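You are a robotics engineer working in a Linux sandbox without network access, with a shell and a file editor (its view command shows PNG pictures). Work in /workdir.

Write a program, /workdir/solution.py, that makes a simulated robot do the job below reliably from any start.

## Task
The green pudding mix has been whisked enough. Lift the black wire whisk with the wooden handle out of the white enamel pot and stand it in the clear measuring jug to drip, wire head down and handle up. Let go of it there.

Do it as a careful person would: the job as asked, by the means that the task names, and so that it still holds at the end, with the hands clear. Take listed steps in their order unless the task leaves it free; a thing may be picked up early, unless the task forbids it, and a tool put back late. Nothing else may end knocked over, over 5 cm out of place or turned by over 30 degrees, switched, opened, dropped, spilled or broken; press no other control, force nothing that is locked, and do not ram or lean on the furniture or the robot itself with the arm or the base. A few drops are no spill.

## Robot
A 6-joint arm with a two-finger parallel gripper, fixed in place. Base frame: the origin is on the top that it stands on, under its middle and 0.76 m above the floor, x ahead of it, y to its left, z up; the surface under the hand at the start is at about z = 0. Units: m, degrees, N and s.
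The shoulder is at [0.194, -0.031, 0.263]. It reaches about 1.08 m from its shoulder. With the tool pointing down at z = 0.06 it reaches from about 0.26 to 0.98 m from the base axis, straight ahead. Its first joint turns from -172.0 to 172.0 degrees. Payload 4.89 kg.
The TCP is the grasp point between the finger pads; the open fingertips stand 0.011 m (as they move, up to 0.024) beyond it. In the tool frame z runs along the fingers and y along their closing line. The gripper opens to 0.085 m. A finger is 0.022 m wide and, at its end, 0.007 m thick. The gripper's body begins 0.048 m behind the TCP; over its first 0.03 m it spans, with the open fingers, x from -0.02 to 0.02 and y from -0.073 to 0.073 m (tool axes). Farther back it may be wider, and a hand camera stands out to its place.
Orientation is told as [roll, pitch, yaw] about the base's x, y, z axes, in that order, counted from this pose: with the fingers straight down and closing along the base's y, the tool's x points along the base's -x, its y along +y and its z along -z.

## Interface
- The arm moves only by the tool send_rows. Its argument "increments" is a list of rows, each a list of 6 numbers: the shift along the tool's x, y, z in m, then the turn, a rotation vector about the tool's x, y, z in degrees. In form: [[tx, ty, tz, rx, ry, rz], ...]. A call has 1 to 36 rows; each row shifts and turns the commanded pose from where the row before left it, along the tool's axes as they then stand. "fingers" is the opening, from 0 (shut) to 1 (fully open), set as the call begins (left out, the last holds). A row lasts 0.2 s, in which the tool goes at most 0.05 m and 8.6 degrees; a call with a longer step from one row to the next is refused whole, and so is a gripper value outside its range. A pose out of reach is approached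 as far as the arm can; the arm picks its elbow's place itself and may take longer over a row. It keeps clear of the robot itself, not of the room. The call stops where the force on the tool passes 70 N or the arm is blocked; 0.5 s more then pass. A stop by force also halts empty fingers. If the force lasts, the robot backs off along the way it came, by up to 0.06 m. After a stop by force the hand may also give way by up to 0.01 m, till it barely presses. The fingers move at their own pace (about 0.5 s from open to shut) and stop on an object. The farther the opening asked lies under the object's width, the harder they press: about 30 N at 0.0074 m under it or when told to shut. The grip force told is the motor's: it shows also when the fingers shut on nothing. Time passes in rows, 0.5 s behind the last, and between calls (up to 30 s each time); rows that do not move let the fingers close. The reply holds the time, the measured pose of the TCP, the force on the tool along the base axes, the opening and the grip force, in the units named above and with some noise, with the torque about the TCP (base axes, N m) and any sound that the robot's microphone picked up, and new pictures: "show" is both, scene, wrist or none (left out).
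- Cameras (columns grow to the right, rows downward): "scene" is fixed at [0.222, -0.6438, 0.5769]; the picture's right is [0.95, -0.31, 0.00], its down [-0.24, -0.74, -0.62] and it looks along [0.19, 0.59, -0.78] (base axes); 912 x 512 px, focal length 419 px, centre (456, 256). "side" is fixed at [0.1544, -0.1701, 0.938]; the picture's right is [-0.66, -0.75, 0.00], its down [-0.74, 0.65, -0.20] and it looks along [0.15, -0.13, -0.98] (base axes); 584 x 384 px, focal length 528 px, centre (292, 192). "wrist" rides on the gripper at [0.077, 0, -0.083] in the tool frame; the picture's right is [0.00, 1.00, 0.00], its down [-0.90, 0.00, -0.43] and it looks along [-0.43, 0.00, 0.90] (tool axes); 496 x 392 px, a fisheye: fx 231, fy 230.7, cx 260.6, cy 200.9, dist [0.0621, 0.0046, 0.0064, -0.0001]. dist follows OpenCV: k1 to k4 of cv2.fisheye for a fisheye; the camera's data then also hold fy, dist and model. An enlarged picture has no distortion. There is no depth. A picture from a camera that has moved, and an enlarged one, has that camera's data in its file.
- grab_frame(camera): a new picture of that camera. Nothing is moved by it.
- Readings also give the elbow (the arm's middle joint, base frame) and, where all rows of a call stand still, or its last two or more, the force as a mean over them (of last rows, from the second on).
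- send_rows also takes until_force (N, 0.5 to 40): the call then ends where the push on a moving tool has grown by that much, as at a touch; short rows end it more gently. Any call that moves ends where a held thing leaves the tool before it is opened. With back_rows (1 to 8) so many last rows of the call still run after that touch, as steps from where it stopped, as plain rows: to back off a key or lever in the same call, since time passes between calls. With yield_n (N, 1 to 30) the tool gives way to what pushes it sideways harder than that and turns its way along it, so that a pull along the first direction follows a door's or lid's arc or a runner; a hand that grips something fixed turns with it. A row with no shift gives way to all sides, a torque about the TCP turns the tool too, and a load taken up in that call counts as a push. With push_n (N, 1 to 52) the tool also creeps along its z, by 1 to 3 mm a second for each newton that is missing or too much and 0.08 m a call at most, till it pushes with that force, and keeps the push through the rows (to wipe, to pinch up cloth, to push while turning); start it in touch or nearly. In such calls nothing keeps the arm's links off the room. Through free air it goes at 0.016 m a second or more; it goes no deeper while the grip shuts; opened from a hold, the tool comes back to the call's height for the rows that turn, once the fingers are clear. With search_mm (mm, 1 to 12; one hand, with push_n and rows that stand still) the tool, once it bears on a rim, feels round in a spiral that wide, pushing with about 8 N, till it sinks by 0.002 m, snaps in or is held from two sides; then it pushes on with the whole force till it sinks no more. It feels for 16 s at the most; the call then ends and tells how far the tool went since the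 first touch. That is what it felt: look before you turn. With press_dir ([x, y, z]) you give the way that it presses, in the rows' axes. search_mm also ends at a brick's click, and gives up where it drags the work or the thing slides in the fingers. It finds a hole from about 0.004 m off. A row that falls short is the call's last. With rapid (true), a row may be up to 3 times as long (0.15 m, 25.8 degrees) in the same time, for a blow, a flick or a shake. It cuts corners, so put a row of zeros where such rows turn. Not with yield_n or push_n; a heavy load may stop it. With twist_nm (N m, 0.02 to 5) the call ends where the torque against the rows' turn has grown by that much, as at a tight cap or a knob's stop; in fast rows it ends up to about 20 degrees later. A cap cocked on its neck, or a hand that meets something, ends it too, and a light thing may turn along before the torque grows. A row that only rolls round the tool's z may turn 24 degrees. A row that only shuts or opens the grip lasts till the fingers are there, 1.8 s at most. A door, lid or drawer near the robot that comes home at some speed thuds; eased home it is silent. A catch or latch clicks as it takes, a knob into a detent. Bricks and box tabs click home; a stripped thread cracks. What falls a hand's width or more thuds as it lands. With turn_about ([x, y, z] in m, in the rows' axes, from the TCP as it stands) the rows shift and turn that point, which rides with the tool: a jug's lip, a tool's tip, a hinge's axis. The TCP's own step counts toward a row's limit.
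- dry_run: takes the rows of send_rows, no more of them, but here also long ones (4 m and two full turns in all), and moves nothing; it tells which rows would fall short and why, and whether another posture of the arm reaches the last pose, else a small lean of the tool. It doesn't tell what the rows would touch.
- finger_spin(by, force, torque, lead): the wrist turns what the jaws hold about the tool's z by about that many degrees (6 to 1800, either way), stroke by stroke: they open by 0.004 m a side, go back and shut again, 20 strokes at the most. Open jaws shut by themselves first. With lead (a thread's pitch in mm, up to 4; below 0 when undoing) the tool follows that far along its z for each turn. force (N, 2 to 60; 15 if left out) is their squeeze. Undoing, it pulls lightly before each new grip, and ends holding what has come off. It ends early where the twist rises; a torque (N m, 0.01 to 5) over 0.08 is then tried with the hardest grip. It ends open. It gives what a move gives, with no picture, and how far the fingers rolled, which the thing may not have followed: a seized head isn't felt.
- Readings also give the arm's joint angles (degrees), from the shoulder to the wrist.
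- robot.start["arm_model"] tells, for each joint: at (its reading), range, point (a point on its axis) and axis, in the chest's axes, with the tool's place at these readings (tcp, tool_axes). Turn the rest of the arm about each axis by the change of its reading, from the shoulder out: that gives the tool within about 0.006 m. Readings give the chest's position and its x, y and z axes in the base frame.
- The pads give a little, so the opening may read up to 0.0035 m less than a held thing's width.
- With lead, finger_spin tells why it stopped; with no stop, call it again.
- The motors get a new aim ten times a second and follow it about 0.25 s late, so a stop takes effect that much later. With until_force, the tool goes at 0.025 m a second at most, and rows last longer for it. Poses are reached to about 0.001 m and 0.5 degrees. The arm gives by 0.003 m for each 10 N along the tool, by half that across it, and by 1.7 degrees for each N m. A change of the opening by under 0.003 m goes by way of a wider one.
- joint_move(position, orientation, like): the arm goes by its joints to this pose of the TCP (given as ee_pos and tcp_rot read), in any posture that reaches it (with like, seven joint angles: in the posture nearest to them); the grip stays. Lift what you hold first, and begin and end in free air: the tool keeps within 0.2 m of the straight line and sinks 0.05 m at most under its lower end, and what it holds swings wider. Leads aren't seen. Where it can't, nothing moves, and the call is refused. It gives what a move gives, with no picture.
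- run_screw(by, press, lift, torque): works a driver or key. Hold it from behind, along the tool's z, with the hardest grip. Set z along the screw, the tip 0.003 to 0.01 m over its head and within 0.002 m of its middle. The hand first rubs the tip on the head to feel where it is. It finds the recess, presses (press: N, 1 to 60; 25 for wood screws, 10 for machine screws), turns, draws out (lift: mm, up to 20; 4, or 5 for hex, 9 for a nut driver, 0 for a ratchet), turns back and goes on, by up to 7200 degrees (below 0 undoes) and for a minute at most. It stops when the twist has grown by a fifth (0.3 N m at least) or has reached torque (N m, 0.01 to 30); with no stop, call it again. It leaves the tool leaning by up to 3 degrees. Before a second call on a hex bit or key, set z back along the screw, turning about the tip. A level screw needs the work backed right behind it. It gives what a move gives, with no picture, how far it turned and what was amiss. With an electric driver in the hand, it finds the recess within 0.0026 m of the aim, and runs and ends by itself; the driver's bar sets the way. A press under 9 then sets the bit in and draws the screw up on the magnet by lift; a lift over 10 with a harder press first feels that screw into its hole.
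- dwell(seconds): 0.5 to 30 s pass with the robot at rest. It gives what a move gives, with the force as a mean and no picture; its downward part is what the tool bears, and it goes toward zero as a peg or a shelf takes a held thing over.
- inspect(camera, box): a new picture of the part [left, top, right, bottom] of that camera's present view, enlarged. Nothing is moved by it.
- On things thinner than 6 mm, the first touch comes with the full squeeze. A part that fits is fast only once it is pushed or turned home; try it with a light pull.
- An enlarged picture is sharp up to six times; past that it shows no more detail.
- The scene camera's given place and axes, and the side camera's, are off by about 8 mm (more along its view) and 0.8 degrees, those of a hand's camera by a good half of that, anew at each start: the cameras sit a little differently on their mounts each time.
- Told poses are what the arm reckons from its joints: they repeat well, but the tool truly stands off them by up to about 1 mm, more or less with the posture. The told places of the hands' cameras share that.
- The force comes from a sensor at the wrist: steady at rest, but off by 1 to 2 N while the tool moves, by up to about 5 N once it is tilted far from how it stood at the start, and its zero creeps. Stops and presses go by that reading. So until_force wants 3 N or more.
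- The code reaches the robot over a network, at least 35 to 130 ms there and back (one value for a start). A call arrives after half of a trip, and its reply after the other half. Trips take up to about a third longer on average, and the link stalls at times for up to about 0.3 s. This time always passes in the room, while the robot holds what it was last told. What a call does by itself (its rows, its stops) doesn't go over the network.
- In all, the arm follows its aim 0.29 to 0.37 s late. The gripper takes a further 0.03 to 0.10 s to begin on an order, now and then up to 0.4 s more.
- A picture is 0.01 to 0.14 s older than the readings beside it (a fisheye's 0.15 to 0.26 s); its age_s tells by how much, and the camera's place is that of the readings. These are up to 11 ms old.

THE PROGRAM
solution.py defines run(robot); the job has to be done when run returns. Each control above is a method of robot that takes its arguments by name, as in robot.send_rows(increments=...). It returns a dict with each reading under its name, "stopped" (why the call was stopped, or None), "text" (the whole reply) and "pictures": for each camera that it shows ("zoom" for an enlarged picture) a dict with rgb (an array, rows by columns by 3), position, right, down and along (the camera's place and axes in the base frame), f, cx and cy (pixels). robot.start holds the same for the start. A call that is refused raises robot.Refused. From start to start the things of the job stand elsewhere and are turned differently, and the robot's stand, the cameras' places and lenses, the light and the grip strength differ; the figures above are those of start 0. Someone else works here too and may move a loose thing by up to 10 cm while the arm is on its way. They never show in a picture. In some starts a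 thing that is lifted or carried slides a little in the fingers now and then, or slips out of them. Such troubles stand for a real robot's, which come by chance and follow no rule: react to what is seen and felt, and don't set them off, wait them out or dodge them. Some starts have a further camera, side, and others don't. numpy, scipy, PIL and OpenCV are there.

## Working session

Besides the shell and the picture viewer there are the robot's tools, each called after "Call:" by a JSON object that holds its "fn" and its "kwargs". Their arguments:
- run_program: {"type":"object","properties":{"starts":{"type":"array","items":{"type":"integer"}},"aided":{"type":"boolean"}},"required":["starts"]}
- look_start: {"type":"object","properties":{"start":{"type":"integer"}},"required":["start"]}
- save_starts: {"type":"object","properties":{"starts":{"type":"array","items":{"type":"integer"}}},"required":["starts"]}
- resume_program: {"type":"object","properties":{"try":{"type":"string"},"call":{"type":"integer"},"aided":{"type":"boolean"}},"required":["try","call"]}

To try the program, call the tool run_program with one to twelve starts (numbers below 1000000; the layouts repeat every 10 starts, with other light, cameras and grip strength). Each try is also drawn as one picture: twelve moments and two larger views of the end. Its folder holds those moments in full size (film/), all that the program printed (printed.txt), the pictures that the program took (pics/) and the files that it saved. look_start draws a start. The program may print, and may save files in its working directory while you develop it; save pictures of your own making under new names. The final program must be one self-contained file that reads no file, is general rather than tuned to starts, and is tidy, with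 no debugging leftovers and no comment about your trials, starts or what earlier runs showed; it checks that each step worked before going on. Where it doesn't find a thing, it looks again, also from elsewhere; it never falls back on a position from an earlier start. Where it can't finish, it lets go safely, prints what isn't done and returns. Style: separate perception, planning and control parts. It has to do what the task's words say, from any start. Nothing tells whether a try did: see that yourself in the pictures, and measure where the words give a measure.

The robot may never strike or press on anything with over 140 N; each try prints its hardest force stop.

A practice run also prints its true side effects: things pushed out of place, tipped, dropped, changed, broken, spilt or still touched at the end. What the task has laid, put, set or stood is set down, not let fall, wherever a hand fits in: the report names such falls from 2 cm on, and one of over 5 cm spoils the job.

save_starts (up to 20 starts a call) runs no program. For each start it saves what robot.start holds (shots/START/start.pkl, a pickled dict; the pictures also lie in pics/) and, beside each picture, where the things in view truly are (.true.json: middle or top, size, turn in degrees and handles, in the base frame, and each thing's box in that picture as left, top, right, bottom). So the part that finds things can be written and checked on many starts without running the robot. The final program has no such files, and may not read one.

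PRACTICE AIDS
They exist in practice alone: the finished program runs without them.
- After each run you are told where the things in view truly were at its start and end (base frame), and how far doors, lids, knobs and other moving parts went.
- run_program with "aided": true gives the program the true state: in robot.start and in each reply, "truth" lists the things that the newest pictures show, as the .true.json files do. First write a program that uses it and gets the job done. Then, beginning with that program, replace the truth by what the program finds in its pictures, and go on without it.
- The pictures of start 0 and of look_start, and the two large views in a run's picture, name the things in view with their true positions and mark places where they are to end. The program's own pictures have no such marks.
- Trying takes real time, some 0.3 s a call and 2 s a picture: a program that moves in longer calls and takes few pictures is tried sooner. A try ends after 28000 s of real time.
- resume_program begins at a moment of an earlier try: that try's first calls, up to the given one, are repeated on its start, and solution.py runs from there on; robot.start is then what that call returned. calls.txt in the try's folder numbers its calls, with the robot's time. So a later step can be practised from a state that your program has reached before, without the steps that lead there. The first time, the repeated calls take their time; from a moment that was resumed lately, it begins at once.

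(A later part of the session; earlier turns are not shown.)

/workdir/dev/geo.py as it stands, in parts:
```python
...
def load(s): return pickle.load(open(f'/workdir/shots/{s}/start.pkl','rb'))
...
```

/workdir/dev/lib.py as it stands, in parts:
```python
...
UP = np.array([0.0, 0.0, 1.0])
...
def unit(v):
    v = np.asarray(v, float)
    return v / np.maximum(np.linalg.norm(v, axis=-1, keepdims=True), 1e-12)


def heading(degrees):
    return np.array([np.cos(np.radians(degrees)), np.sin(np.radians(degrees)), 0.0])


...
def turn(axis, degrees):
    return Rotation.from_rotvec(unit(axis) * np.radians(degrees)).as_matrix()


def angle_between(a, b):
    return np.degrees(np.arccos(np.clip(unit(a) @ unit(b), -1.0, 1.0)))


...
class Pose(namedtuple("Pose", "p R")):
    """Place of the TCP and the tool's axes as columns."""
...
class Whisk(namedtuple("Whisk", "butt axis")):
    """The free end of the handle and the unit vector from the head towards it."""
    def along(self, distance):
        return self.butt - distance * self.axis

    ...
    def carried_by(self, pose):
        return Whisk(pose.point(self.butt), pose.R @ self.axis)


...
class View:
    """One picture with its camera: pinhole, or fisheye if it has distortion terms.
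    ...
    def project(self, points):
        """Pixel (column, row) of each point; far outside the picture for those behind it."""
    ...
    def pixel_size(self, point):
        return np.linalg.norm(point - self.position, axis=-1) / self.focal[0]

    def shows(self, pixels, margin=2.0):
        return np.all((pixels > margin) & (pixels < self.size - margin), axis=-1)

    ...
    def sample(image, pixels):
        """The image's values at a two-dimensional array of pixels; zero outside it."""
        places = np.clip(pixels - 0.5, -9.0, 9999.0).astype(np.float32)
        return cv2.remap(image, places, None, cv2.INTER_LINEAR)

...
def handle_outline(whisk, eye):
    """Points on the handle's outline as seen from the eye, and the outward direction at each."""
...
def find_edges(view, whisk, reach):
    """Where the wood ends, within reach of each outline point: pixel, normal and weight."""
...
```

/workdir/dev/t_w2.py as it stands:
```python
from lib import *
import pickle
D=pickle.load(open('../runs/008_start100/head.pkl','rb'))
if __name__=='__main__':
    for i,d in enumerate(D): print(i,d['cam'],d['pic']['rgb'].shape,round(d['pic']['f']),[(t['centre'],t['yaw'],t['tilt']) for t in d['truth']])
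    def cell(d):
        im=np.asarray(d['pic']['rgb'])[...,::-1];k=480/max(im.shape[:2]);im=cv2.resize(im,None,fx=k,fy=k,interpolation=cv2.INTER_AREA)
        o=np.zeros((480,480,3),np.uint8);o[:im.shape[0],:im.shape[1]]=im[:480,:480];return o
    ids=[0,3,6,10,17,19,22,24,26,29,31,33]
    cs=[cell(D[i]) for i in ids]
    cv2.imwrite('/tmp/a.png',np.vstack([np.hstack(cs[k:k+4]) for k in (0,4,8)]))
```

View /tmp/a.png

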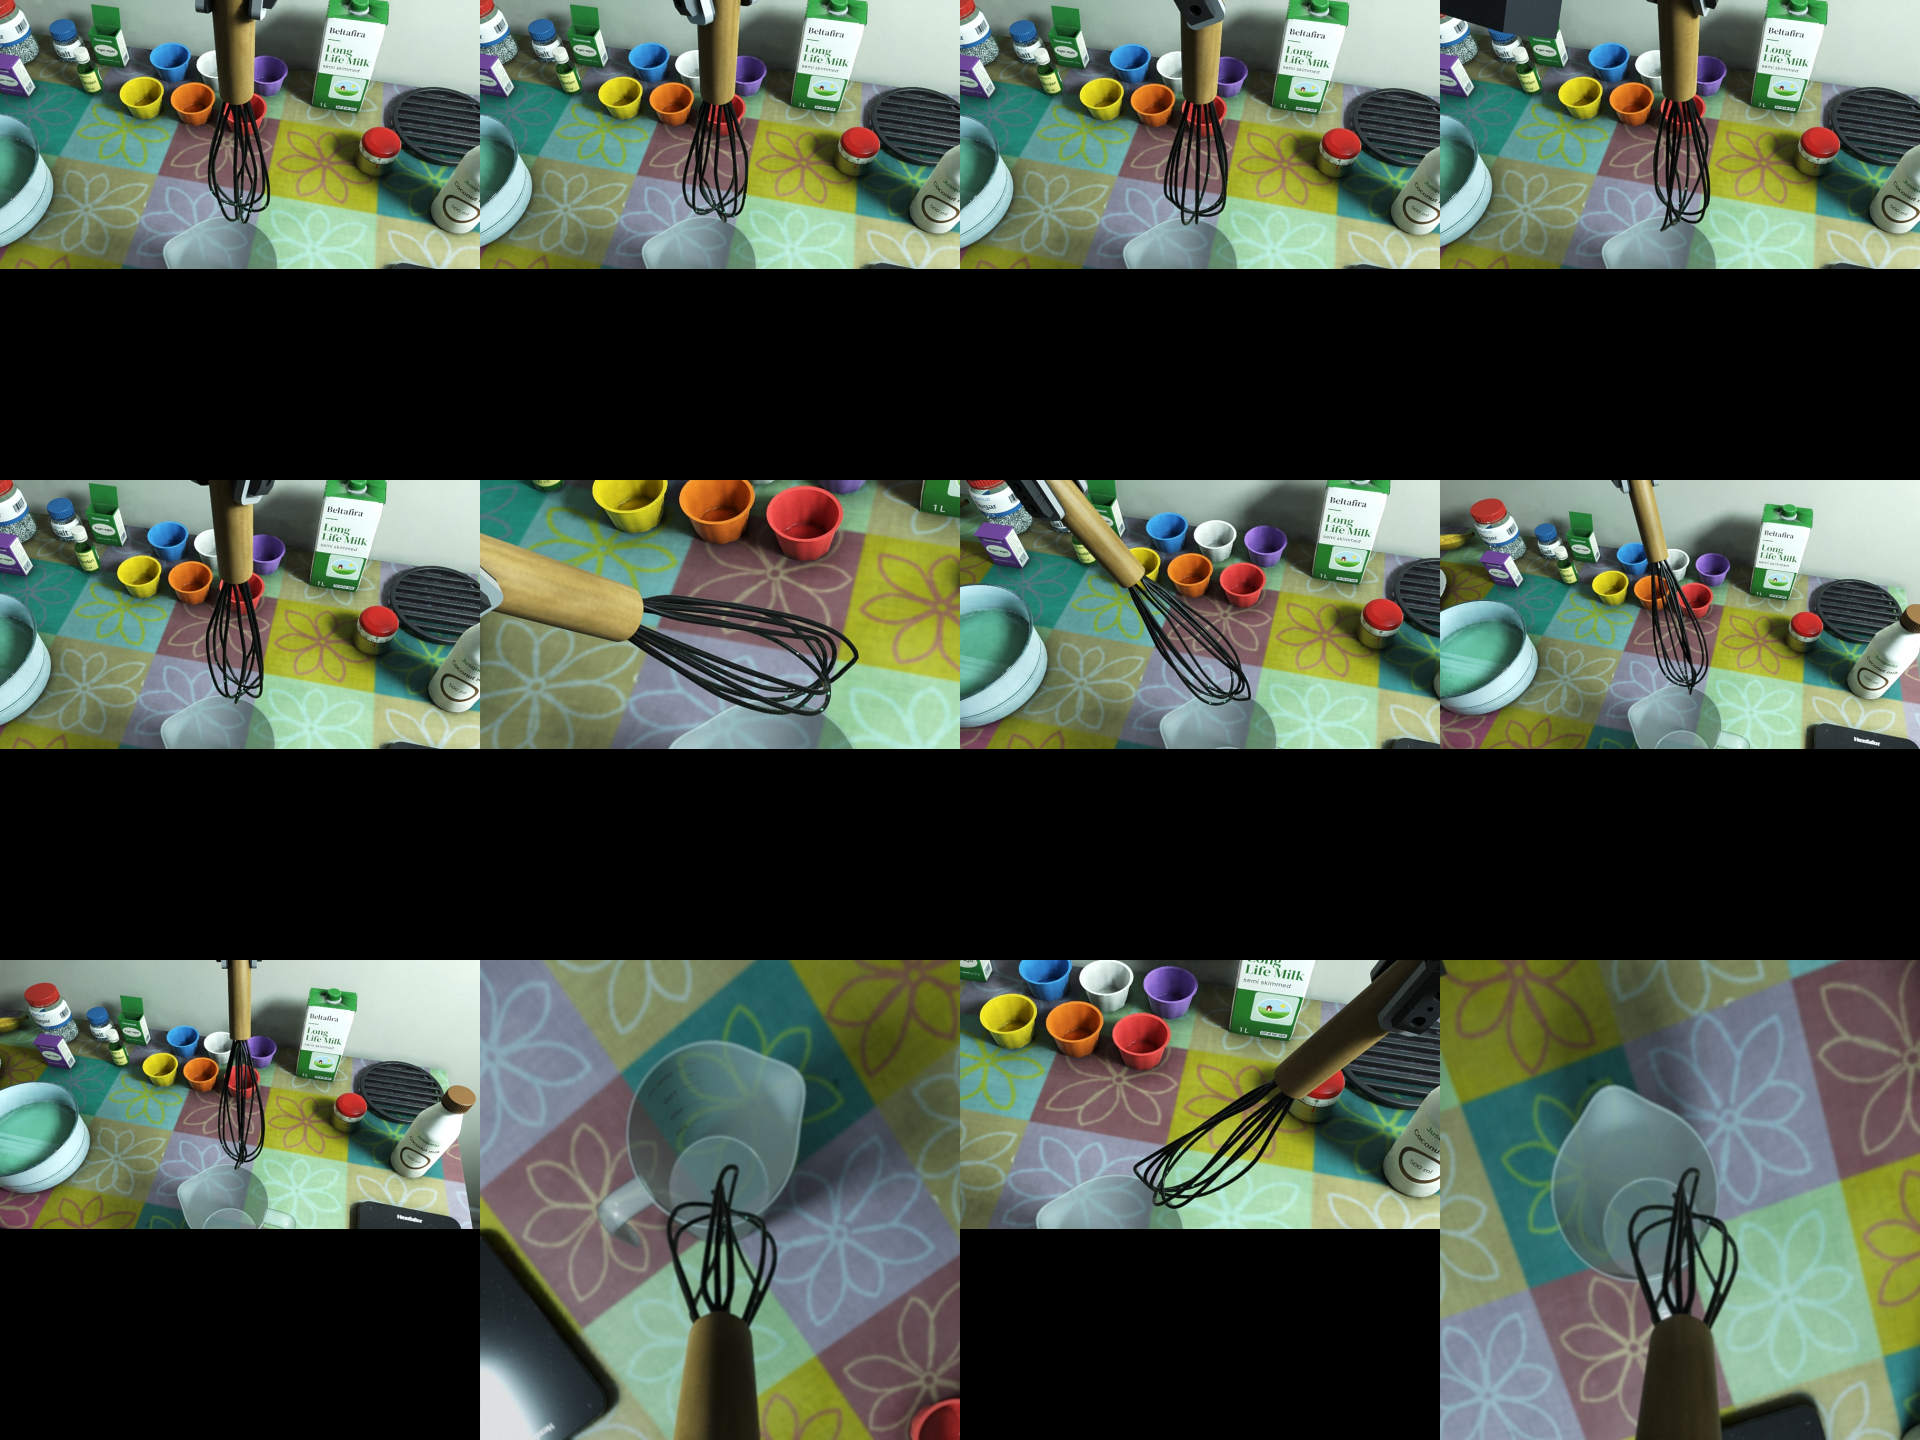

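```bash
cd /workdir/dev && cat > t_w3.py <<'E'
from t_w2 import *
np.set_printoptions(suppress=True,linewidth=190,precision=2)
ids=[i for i in range(21) if D[i]['cam']=='scene']
h=Whisk(*D[0]['held'])
# whisk frame in the tool: z from butt to tip
Z=-h.axis;Y=unit(np.array([0,1,0])-Z[1]*Z);X=np.cross(Y,Z);F=np.column_stack([X,Y,Z])
V=[View(D[i]['pic']) for i in ids];P=[Pose(*D[i]['pose']) for i in ids]
def wiremap(v):
    val=cv2.GaussianBlur(v.rgb,(0,0),.7).max(2)
    return np.clip((75-val)/35,0,1).astype(np.float32)
M=[wiremap(v) for v in V]
base=[(v.position.copy(),v.axes.copy()) for v in V]
def setcam(x):
    R=Rotation.from_rotvec(x[3:6]).as_matrix()
    for v,(p,a) in zip(V,base):
        v.position=p+x[:3];v.axes=a@R.T
# calibrate the camera with the handle edges
def handle(x):
    ax=unit(h.axis+x[9]*X+x[10]*Y);return Whisk(h.butt+F@x[6:9],ax)
import lib
x=np.zeros(11)
for reach in(.015,.008,.004,.002,.001,.001):
    setcam(x);E=[find_edges(v,handle(x).carried_by(p),reach) for v,p in zip(V,P)]
    keep=np.ones(54);keep[:9]=0;keep[20:29]=0;keep[40:47]=0
    def res(x):
        setcam(x);r=[]
        for v,p,(e,n,w) in zip(V,P,E):
            pts=handle_outline(handle(x).carried_by(p),v.position)[0];o=v.project(pts)
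            r.append(np.arcsinh(np.sum((o-e)*n,1)*v.pixel_size(pts)/(reach/5))*w*keep*v.shows(o,5))
        return np.r_[np.concatenate(r),x[:3]/.008,x[3:6]/.014,x[6:9]/.01,x[9:]/.1]
    s=optimize.least_squares(res,x,x_scale=.01);x=s.x;print(reach,1e3*x,s.cost)
setcam(x);h=handle(x)
for i,p in zip(ids,P): print(i,1e3*(p.R.T@(np.array(D[i]['truth'][0]['centre'])-p.p)-h.along(.149))@F)
Z=-h.axis;Y=unit(np.array([0,1,0])-Z[1]*Z);X=np.cross(Y,Z);F=np.column_stack([X,Y,Z])
g=np.arange(-.045,.0451,.0005);zs=np.arange(.11,.32,.001)
xx,yy=np.meshgrid(g,g);vol=np.zeros((len(zs),len(g),len(g)),np.float32)
for k,z in enumerate(zs):
    pts=h.butt+np.dstack([xx,yy,0*xx+z])@F.T
    vol[k]=np.mean([v.sample(m,v.project(p.p+pts@p.R.T)) for v,p,m in zip(V,P,M)],0)
pickle.dump((vol,g,zs,h,F,x),open('/tmp/vol.pkl','wb'))
cs=[]
for k in list(range(15,165,15))+list(range(165,200,3))[:14]:
    im=cv2.resize((255*np.clip(vol[k]*2-1,0,1)).astype(np.uint8),None,fx=1.6,fy=1.6);cv2.putText(im,'%.3f'%zs[k],(3,14),0,.5,255);im[0]=im[:,0]=90;cs.append(im)
cs+=[0*cs[0]]*(24-len(cs))
cv2.imwrite('/tmp/a.png',np.vstack([np.hstack(cs[k:k+6]) for k in (0,6,12,18)]))
E
python3 t_w3.py
```

```text
0.015 [  0.06  -1.72   9.96   4.57  -9.67  -1.82  -4.6   -0.65  -4.26 -23.63  -0.87] 26.552497426130042
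0.008 [ -4.59  -2.63  16.85  11.42  -7.48  -7.89  -4.83  -0.83  -5.91 -27.57  -3.43] 20.954656746446208
0.004 [ -6.56  -2.95  20.35  12.2   -6.45  -9.17  -5.23  -0.76  -7.15 -31.84  -2.21] 43.203785696567195
0.002 [ -7.93  -2.37  21.36  11.89  -7.88 -12.4   -5.45  -0.51  -7.58 -34.24   0.49] 80.92820970315499
0.001 [ -8.38  -1.82  22.22  10.86  -6.88 -14.55  -5.62  -0.4   -7.62 -36.07   1.95] 133.82927119380278
0.001 [ -8.1   -1.69  22.25  10.55  -5.96 -14.79  -5.59  -0.34  -7.51 -35.7    2.55] 132.80236023244058
0 [1.71 0.45 7.19]
2 [2.5  0.89 6.89]
3 [2.31 0.54 7.39]
4 [2.38 0.79 7.19]
6 [1.6  0.42 6.99]
7 [1.13 0.11 7.59]
8 [1.47 0.2  7.1 ]
10 [ 1.16 -0.56  7.79]
11 [ 1.93 -0.15  7.8 ]
12 [ 2.15 -0.88  7.7 ]
14 [ 1.67 -0.52  7.4 ]
15 [ 2.07 -0.03  7.29]
16 [1.99 0.3  7.8 ]
17 [2.41 0.21 7.99]
18 [-5.41  0.19  9.86]
19 [-5.63 -0.1  10.28]
20 [-5.55 -0.67  9.83]
```

View /tmp/a.png

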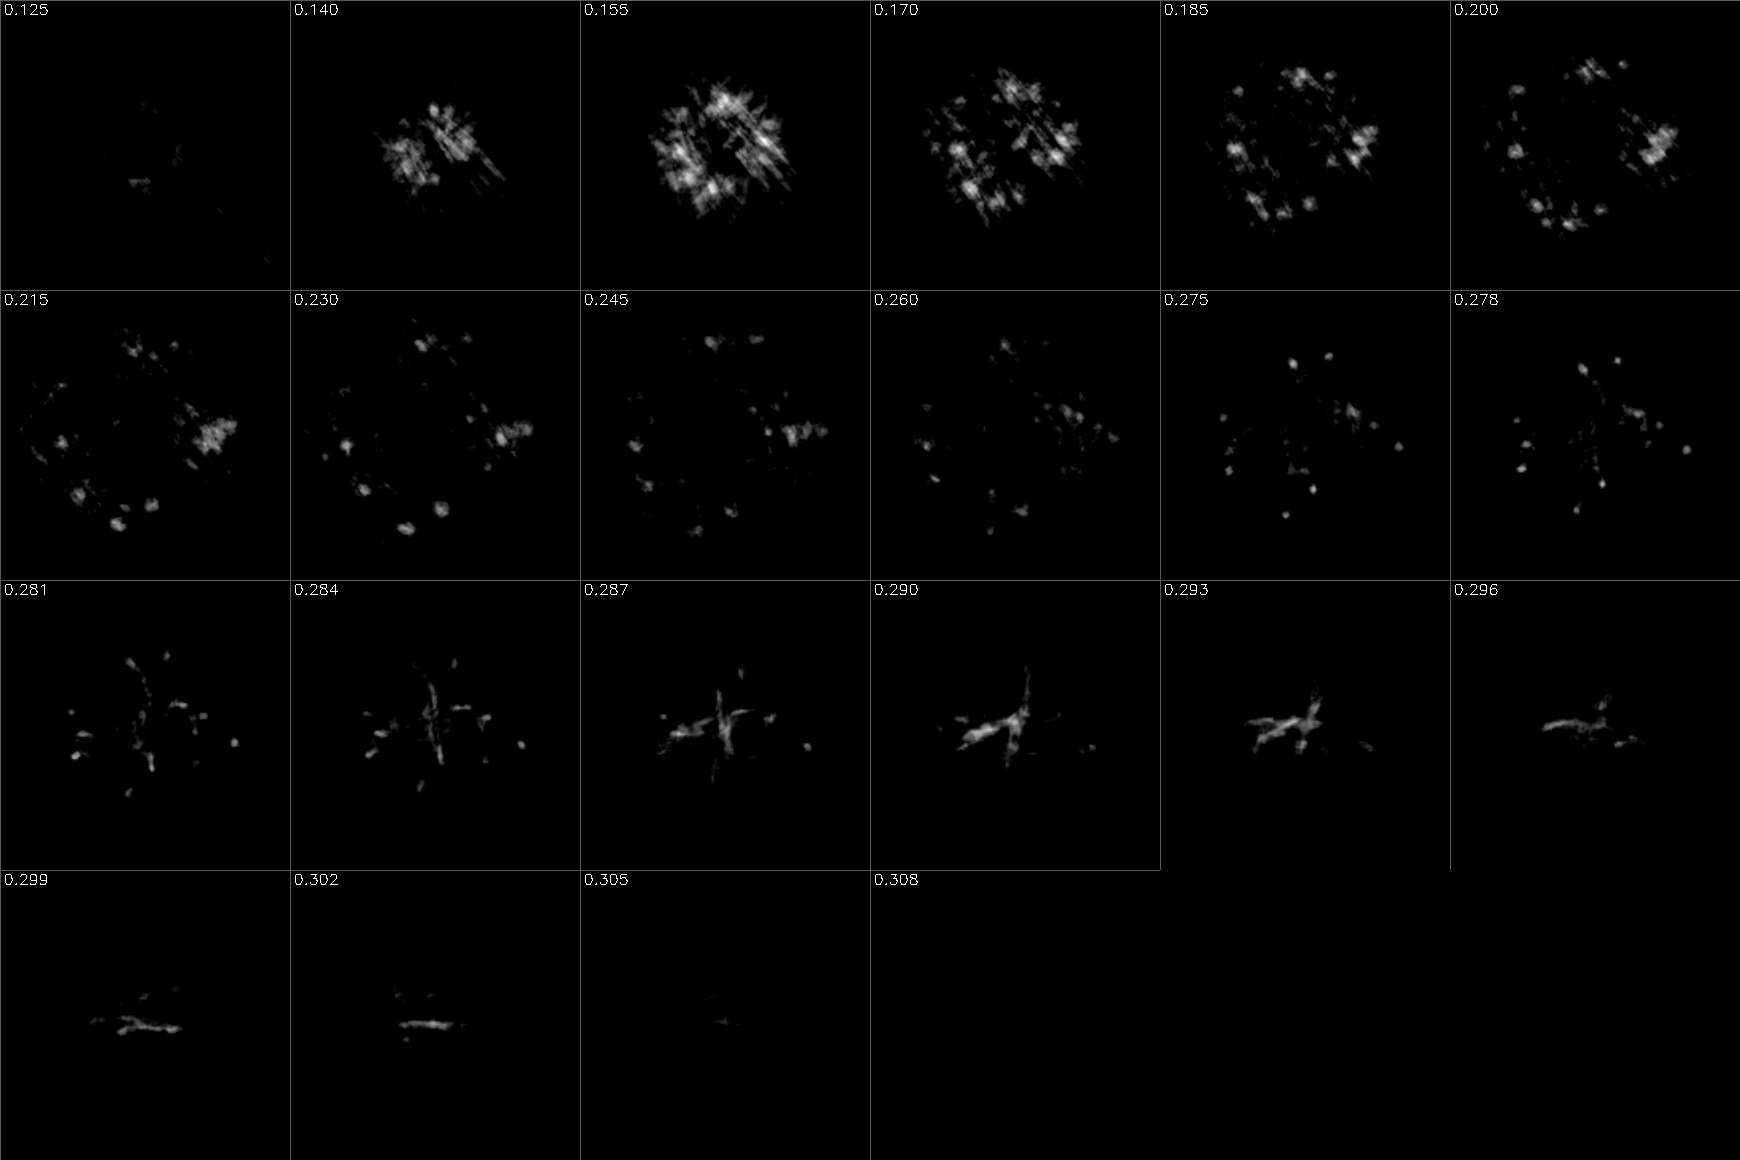

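```bash
cd /workdir/dev && sed -i 's/range(21) if/range(18) if/; s/x\[6:9\]\/.01,x\[9:\]\/.1\]/x[6:8]\/.01,(x[8]+.0003)\/.00005,x[9:]\/.1]/; s/list(range(15,165,15))+list(range(165,200,3))\[:14\]/list(range(20,160,12))+list(range(156,196,3))[:12]/' t_w3.py && python3 t_w3.py
```

```text
0.015 [ -1.83  -2.34   9.73   4.31  -5.32  -1.47  -5.71   0.12  -0.3  -34.93   7.25] 19.536703329031322
0.008 [ -6.58  -4.02  14.71   8.5   -5.02  -2.05  -5.25  -0.44  -0.3  -31.92   1.27] 12.307379164708928
0.004 [ -8.02  -4.17  16.29   8.73  -4.59  -2.99  -5.43  -0.37  -0.3  -34.06   2.01] 23.083887280318486
0.002 [ -7.72  -3.56  16.27   8.25  -3.73  -5.16  -5.49  -0.29  -0.3  -34.66   2.92] 47.98380026469758
0.001 [ -7.37  -2.52  16.48   7.89  -1.97  -9.36  -5.53  -0.27  -0.3  -34.99   3.25] 97.10088404670222
0.001 [ -7.03  -2.45  16.34   8.    -1.48  -9.57  -5.54  -0.25  -0.3  -35.09   3.4 ] 95.89820676649668
0 [ 1.76  0.49 -0.02]
2 [ 2.55  0.93 -0.32]
3 [2.36 0.57 0.18]
4 [ 2.43  0.83 -0.02]
6 [ 1.65  0.46 -0.22]
7 [1.18 0.15 0.38]
8 [ 1.52  0.23 -0.11]
10 [ 1.21 -0.53  0.59]
11 [ 1.98 -0.12  0.59]
12 [ 2.19 -0.85  0.49]
14 [ 1.72 -0.48  0.19]
15 [2.11 0.   0.08]
16 [2.04 0.33 0.59]
17 [2.46 0.25 0.78]
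```

View /tmp/a.png

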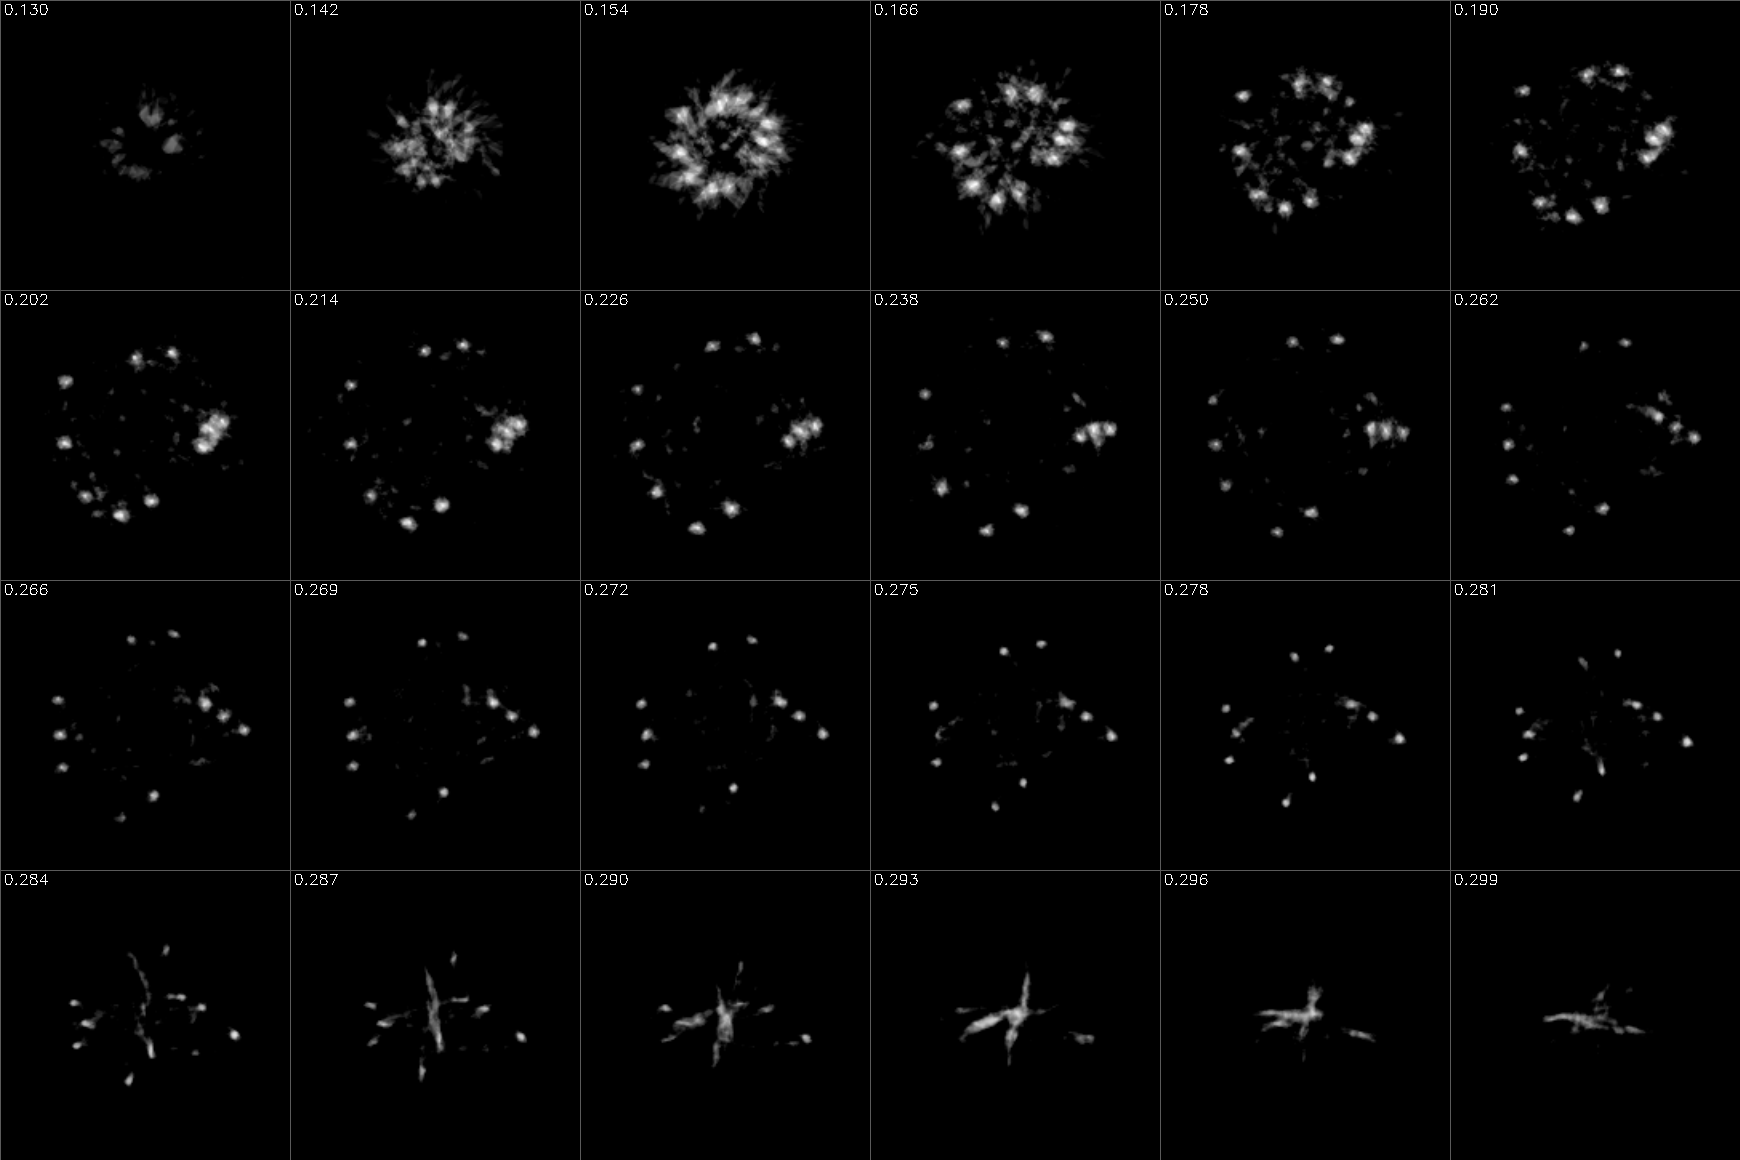

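```bash
cd /workdir/dev && cat > t_w4.py <<'E'
from t_w2 import *
from scipy.interpolate import CubicSpline
np.set_printoptions(suppress=True,linewidth=190,precision=1)
vol,g,zs,h,F,xc=pickle.load(open('/tmp/vol.pkl','rb'))
vs=ndimage.gaussian_filter(vol,(1,1.5,1.5))
seeds=dict(A=(-4.1,-26.6),B=(9.4,-28.1),C=(19.1,-6.3),D=(25,-2.5),E=(31.2,1.9),F=(2.8,22.5),G=(-7.2,29.4),H=(-25.3,13.4),I=(-26.3,3.4),J=(-26.9,-7.5))
def trace(p,k0,k1):
    out={};p=np.array(p)*1e-3;v=np.zeros(2);xx,yy=np.meshgrid(g,g)
    for k in range(k0,k1,np.sign(k1-k0)):
        q=p+v;w=vs[k]-.04*((xx-q[0])**2+(yy-q[1])**2)/1e-6
        i,j=np.unravel_index(w.argmax(),w.shape);n=np.array([g[j],g[i]]);v=.8*v+.2*(n-p);p=n;out[k]=p
    return out
ST=np.array([.14,.20,.25,.28])
T={}
for n,p in seeds.items():
    t={**trace(p,156,50),**trace(p,156,174)};T[n]=np.array([t[60]*.62,t[90],t[140],t[170]])
crowns=dict(AF=(0,-2,287),BG=(3,0,295),CI=(0,-2,291),DH=(-2,1,294),EJ=(0,2,302))
L0=np.array([np.vstack([np.c_[T[a],ST],np.array(c)*1e-3,np.c_[T[b],ST][::-1]]) for (a,b),c in crowns.items()])
def curves(L,n=70):
    out=[]
    for l in L:
        s=np.r_[0,np.cumsum(np.linalg.norm(np.diff(l,axis=0),axis=1)**.5)]
        out.append(CubicSpline(s,l,bc_type='natural')(np.linspace(0,s[-1],n)))
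    return np.vstack(out)
free=np.ones(L0.shape,bool);free[:,[0,1,2,3,5,6,7,8],2]=False
groups=[range(0,18),range(18,22),range(22,26),range(26,38)]
V=[];M=[];Rc=Rotation.from_rotvec(xc[3:6]).as_matrix()
for d in D:
    v=View(d['pic'],d['offset'] if d['cam']=='wrist' else np.zeros(3));val=cv2.GaussianBlur(v.rgb,(0,0),.7).max(2)
    k=int(.008/v.pixel_size(Whisk(*d['held']).carried_by(Pose(*d['pose'])).head))|1
    cl=cv2.morphologyEx(val,cv2.MORPH_CLOSE,cv2.getStructuringElement(cv2.MORPH_ELLIPSE,(k,k)))
    M.append((np.clip((1-(val+5)/(cl+5))/.6,0,1)*np.clip((90-val)/40,0,1)).astype(np.float32));v.p0=v.position.copy();v.a0=v.axes.copy();V.append(v)
# initial group poses from the truth
def grp0(gr):
    c=np.mean([Pose(*D[i]['pose']).R.T@(np.array(D[i]['truth'][0]['centre'])-D[i]['pose'][0]) for i in gr],0)
    u=np.mean([Pose(*D[i]['pose']).R.T@(heading(D[i]['truth'][0]['yaw'])*np.cos(np.radians(D[i]['truth'][0]['tilt']))+UP*np.sin(np.radians(D[i]['truth'][0]['tilt']))) for i in gr],0)
    return c,unit(u)
c0,u0=grp0(groups[0]);G0=[]
for gr in groups:
    c,u=grp0(gr);R=turn(np.cross(u0,u)+1e-12,angle_between(u0,u));G0.append((c+R@(h.butt-c0),R@F))
def unpack(x):
    L=L0.copy();L[free]+=x[:free.sum()];y=x[free.sum():]
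    G=[G0[0]]+[(b+y[6*k:6*k+3],Rotation.from_rotvec(y[6*k+3:6*k+6]).as_matrix()@R) for k,(b,R) in enumerate(G0[1:])]
    cam=y[18:24]+xc[:6];wr=y[24:27]
    for v,d in zip(V,D):
        if d['cam']=='scene': v.position=v.p0+cam[:3];v.axes=v.a0@Rotation.from_rotvec(cam[3:]).as_matrix().T
        else: v.axes=v.a0@Rotation.from_rotvec(d['pose'][1]@wr).as_matrix().T
    return L,G
def proj(x):
    L,G=unpack(x);C=curves(L)
    for gr,(b,R) in zip(groups,G):
        for i in gr:
            p=Pose(*D[i]['pose']);yield i,V[i].project(p.p+(b+C@R.T)@p.R.T)
x=np.zeros(free.sum()+27)
for blur,only in((2.5,1),(1.5,1),(1.2,0),(.7,0),(.5,0)):
    B=[ndimage.gaussian_filter(m,blur*1e-3/v.pixel_size(Whisk(*d['held']).carried_by(Pose(*d['pose'])).head)) for m,v,d in zip(M,V,D)]
    n=free.sum()
    def f(z):
        z=z*1e-3
        if only: z=np.r_[np.zeros(n),z[:18],np.zeros(6),z[18:]]
        r=sum(ndimage.map_coordinates(B[i],(px-.5).T[::-1],order=1).sum() for i,px in proj(z))
        return -r/100+.5*np.sum((z[:n]/.006)**2)*.1+.05*np.sum((z[n:]/.01)**2)
    sel=np.r_[n:n+18,n+24:n+27] if only else np.arange(len(x))
    s=optimize.minimize(f,x[sel]*1e3,method='L-BFGS-B',options=dict(eps=.02,maxiter=25));x[sel]=s.x*1e-3;print(blur,s.fun,1e3*x[n:])
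L,G=unpack(x);print((1e3*L).round(1).reshape(5,-1));pickle.dump(L,open('wires.pkl','wb'))
cs=[]
for i,px in proj(x):
    if i in(0,5,8,15,18,21,24,29,31,34,36,37):
        c=px.mean(0);r=np.abs(px-c).max()*1.2;k=240/r
        im=cv2.warpAffine(V[i].rgb[...,::-1].astype(np.uint8),np.array([[k,0,240-k*(c[0]-.5)],[0,k,240-k*(c[1]-.5)]]),(480,480),flags=cv2.INTER_CUBIC)
        for q in (px-c)*k+240: cv2.circle(im,tuple(q.round().astype(int)),1,(0,0,255),-1)
        cs.append(im)
cv2.imwrite('/tmp/a.png',np.vstack([np.hstack(cs[k:k+4]) for k in (0,4,8)]))
E
time python3 t_w4.py
```

```text
2.5 -64.21774502189292 [-2.2  0.3  0.4  0.2 -0.6 -0.1 -1.4  0.4  0.   0.1 -0.3  0.  -1.5 -0.1  1.9 -0.7 -0.2  0.1  0.   0.   0.   0.   0.   0.   2.6  1.5 -0.1]
1.5 -77.45827889926467 [-2.3  0.4  0.2  0.6 -0.3 -0.1 -1.1  0.6  0.3  0.5 -0.   0.1 -1.6 -0.3  1.7 -1.9 -0.  -0.1  0.   0.   0.   0.   0.   0.   2.4  1.2 -0.3]
1.2 -88.75579365958647 [-1.5  0.4  0.5  0.6  0.2  0.  -0.3  0.4  0.   0.8  0.4  0.2 -1.2 -0.9  0.9 -3.   1.1 -0.2  1.5 -1.1 -1.9  1.7 -0.6  0.6  3.6 -0.1 -0.1]
0.7 -103.089033160878 [-1.6  0.4  0.1  0.6  0.3  0.1 -0.3  0.5 -0.1  1.1  0.7  0.3 -1.  -1.1  0.4 -4.1  1.8 -0.3  2.1 -1.2 -3.4  2.3 -1.6  1.3  3.6  0.4  0. ]
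0.5 -108.58198851520052 [-1.6  0.4  0.1  0.6  0.3  0.1 -0.3  0.5 -0.1  1.2  0.7  0.3 -1.  -1.1  0.4 -4.2  1.9 -0.3  2.  -1.2 -3.4  2.4 -1.8  1.3  3.5  0.3  0. ]
[[ -1.2 -10.2 140.   -3.2 -23.1 200.   -3.8 -28.7 250.   -2.8 -18.6 280.   -0.4  -1.5 286.4   1.1  14.2 280.    2.3  23.  250.    2.   19.8 200.    0.6  11.2 140. ]
 [  2.6 -10.2 140.    7.7 -25.  200.    9.5 -29.9 250.    7.4 -21.3 280.    1.2  -1.1 293.1  -5.7  21.8 280.   -8.7  29.9 250.   -7.1  24.1 200.   -2.9  10.1 140. ]
 [  8.3   3.4 140.   16.7   3.6 200.   20.   -2.2 250.   13.   -5.9 280.   -0.6  -0.1 291.9 -20.2   2.5 280.  -27.2   3.  250.  -24.4   2.5 200.  -10.8   1.6 140. ]
 [  8.8  -1.3 140.   20.   -1.8 200.   24.9  -1.8 250.   19.4  -2.2 280.   -2.5   0.7 293.7 -22.4   9.6 280.  -24.7  15.3 250.  -18.3  18.4 200.   -9.    7.1 140. ]
 [  8.7  -1.7 140.   20.8  -1.8 200.   30.5  -1.2 250.   27.8   5.5 280.    1.2   3.  299.9 -22.7  -4.9 280.  -27.6 -10.4 250.  -24.2 -16.2 200.  -10.4  -6.5 140. ]]
real	0m43.886s
user	0m51.360s
sys	0m0.435s
```

View /tmp/a.png

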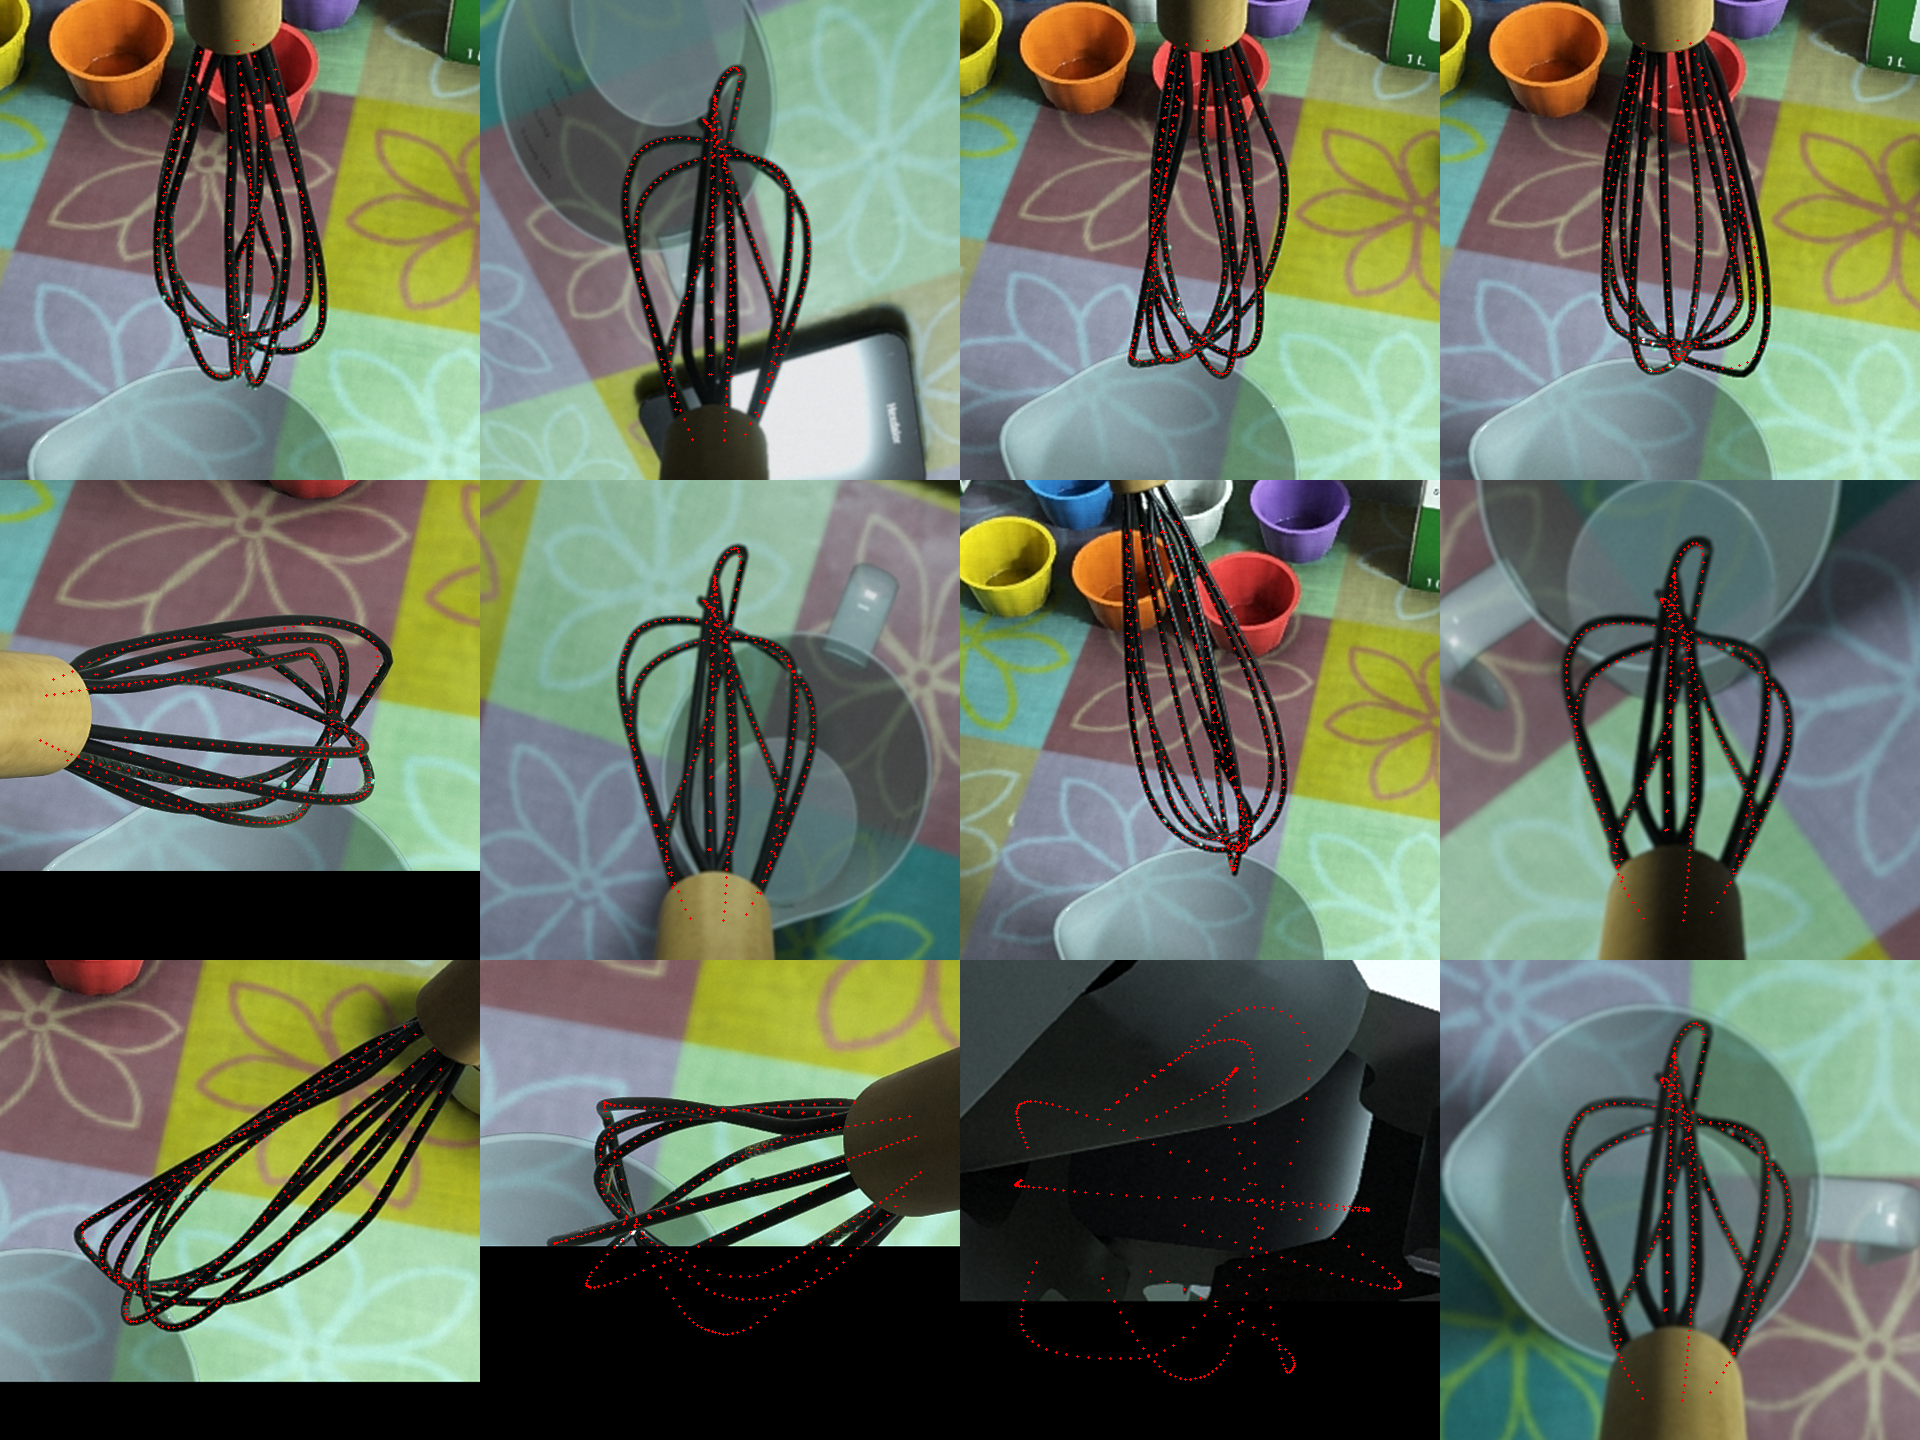

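```bash
cd /workdir/dev && python3 - <<'E'
s=open('t_w4.py').read()
s=s.replace("def curves(","L0[4,:4]=np.array([(10,-5,140),(23.5,-4,200),(31,0,255),(25,7,290)])*1e-3\ndef curves(")
s=s.replace("free[:,[0,1,2,3,5,6,7,8],2]=False","free[:,[0,1,2,6,7,8],2]=False")
s=s.replace("((2.5,1),(1.5,1),(1.2,0),(.7,0),(.5,0))","((2.5,1),(1.5,1),(.7,0),(.5,0))").replace("maxiter=25","maxiter=50")
s=s.replace("for i,px in proj(z))","for i,px in proj(z) if i not in(35,36))").replace("31,34,36,37)","31,32,34,37)")
open('t_w4.py','w').write(s)
E
time python3 t_w4.py
```

```text
2.5 -63.34670664849598 [-2.1  0.6  0.5  2.1 -0.8 -1.  -1.4  0.7 -0.   1.3 -0.1 -0.1 -1.5 -0.7  1.5 -3.8 -1.3  0.3  0.   0.   0.   0.   0.   0.   2.2  1.7 -1.5]
1.5 -76.8507766358861 [-2.5  0.9  0.1  2.6  0.6 -1.1 -1.5  1.2  0.1  2.9  1.2  0.2 -1.5 -0.8  1.8 -4.7  0.2 -1.2  0.   0.   0.   0.   0.   0.   2.2  1.3 -2. ]
0.7 -102.77704341225274 [-1.6  0.8  0.4  2.3  0.9 -0.9 -0.6  1.  -0.1  3.   1.8  0.4 -1.  -1.3  0.4 -5.4  1.1 -1.2  2.4 -1.1 -2.7  2.2 -0.2  1.1  3.5 -0.1 -1.4]
0.5 -109.28250570455357 [-1.4  0.7 -0.1  1.5  0.9 -0.4 -0.3  0.8 -0.4  2.5  2.8  1.1 -0.8 -1.5  0.1 -6.8  4.  -0.8  4.7 -1.8 -7.7  3.9 -3.   4.5  3.   0.4  0.3]
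[[ -1.2  -9.8 140.   -3.2 -22.9 200.   -3.8 -28.3 250.   -2.9 -19.6 277.2  -0.2  -0.6 285.8   1.5  16.2 275.6   2.4  22.8 250.    2.1  19.8 200.    0.7  10.8 140. ]
 [  2.6  -9.7 140.    7.5 -24.7 200.    9.4 -29.6 250.    7.1 -20.7 279.9   1.3  -1.5 291.9  -5.5  21.2 279.7  -8.4  29.6 250.   -6.9  24.1 200.   -2.6  10.  140. ]
 [  8.    3.4 140.   16.5   3.6 200.   19.6  -2.3 250.   14.1  -6.3 276.6  -0.8  -0.  290.7 -19.5   2.5 280.  -26.8   3.1 250.  -24.1   2.6 200.  -10.3   1.8 140. ]
 [  8.6  -1.3 140.   19.8  -1.7 200.   24.6  -1.7 250.   18.7  -2.2 280.   -2.2   0.7 292.5 -21.9   9.3 280.  -24.3  15.  250.  -18.   18.4 200.   -8.6   6.6 140. ]
 [  8.9  -7.4 140.   23.1  -4.4 200.   30.4  -0.1 255.   24.5   6.8 287.3  -1.2   2.1 297.5 -21.7  -4.4 280.9 -27.3 -10.1 250.  -23.8 -16.  200.  -10.1  -5.9 140. ]]
real	1m10.101s
user	1m21.764s
sys	0m0.400s
```

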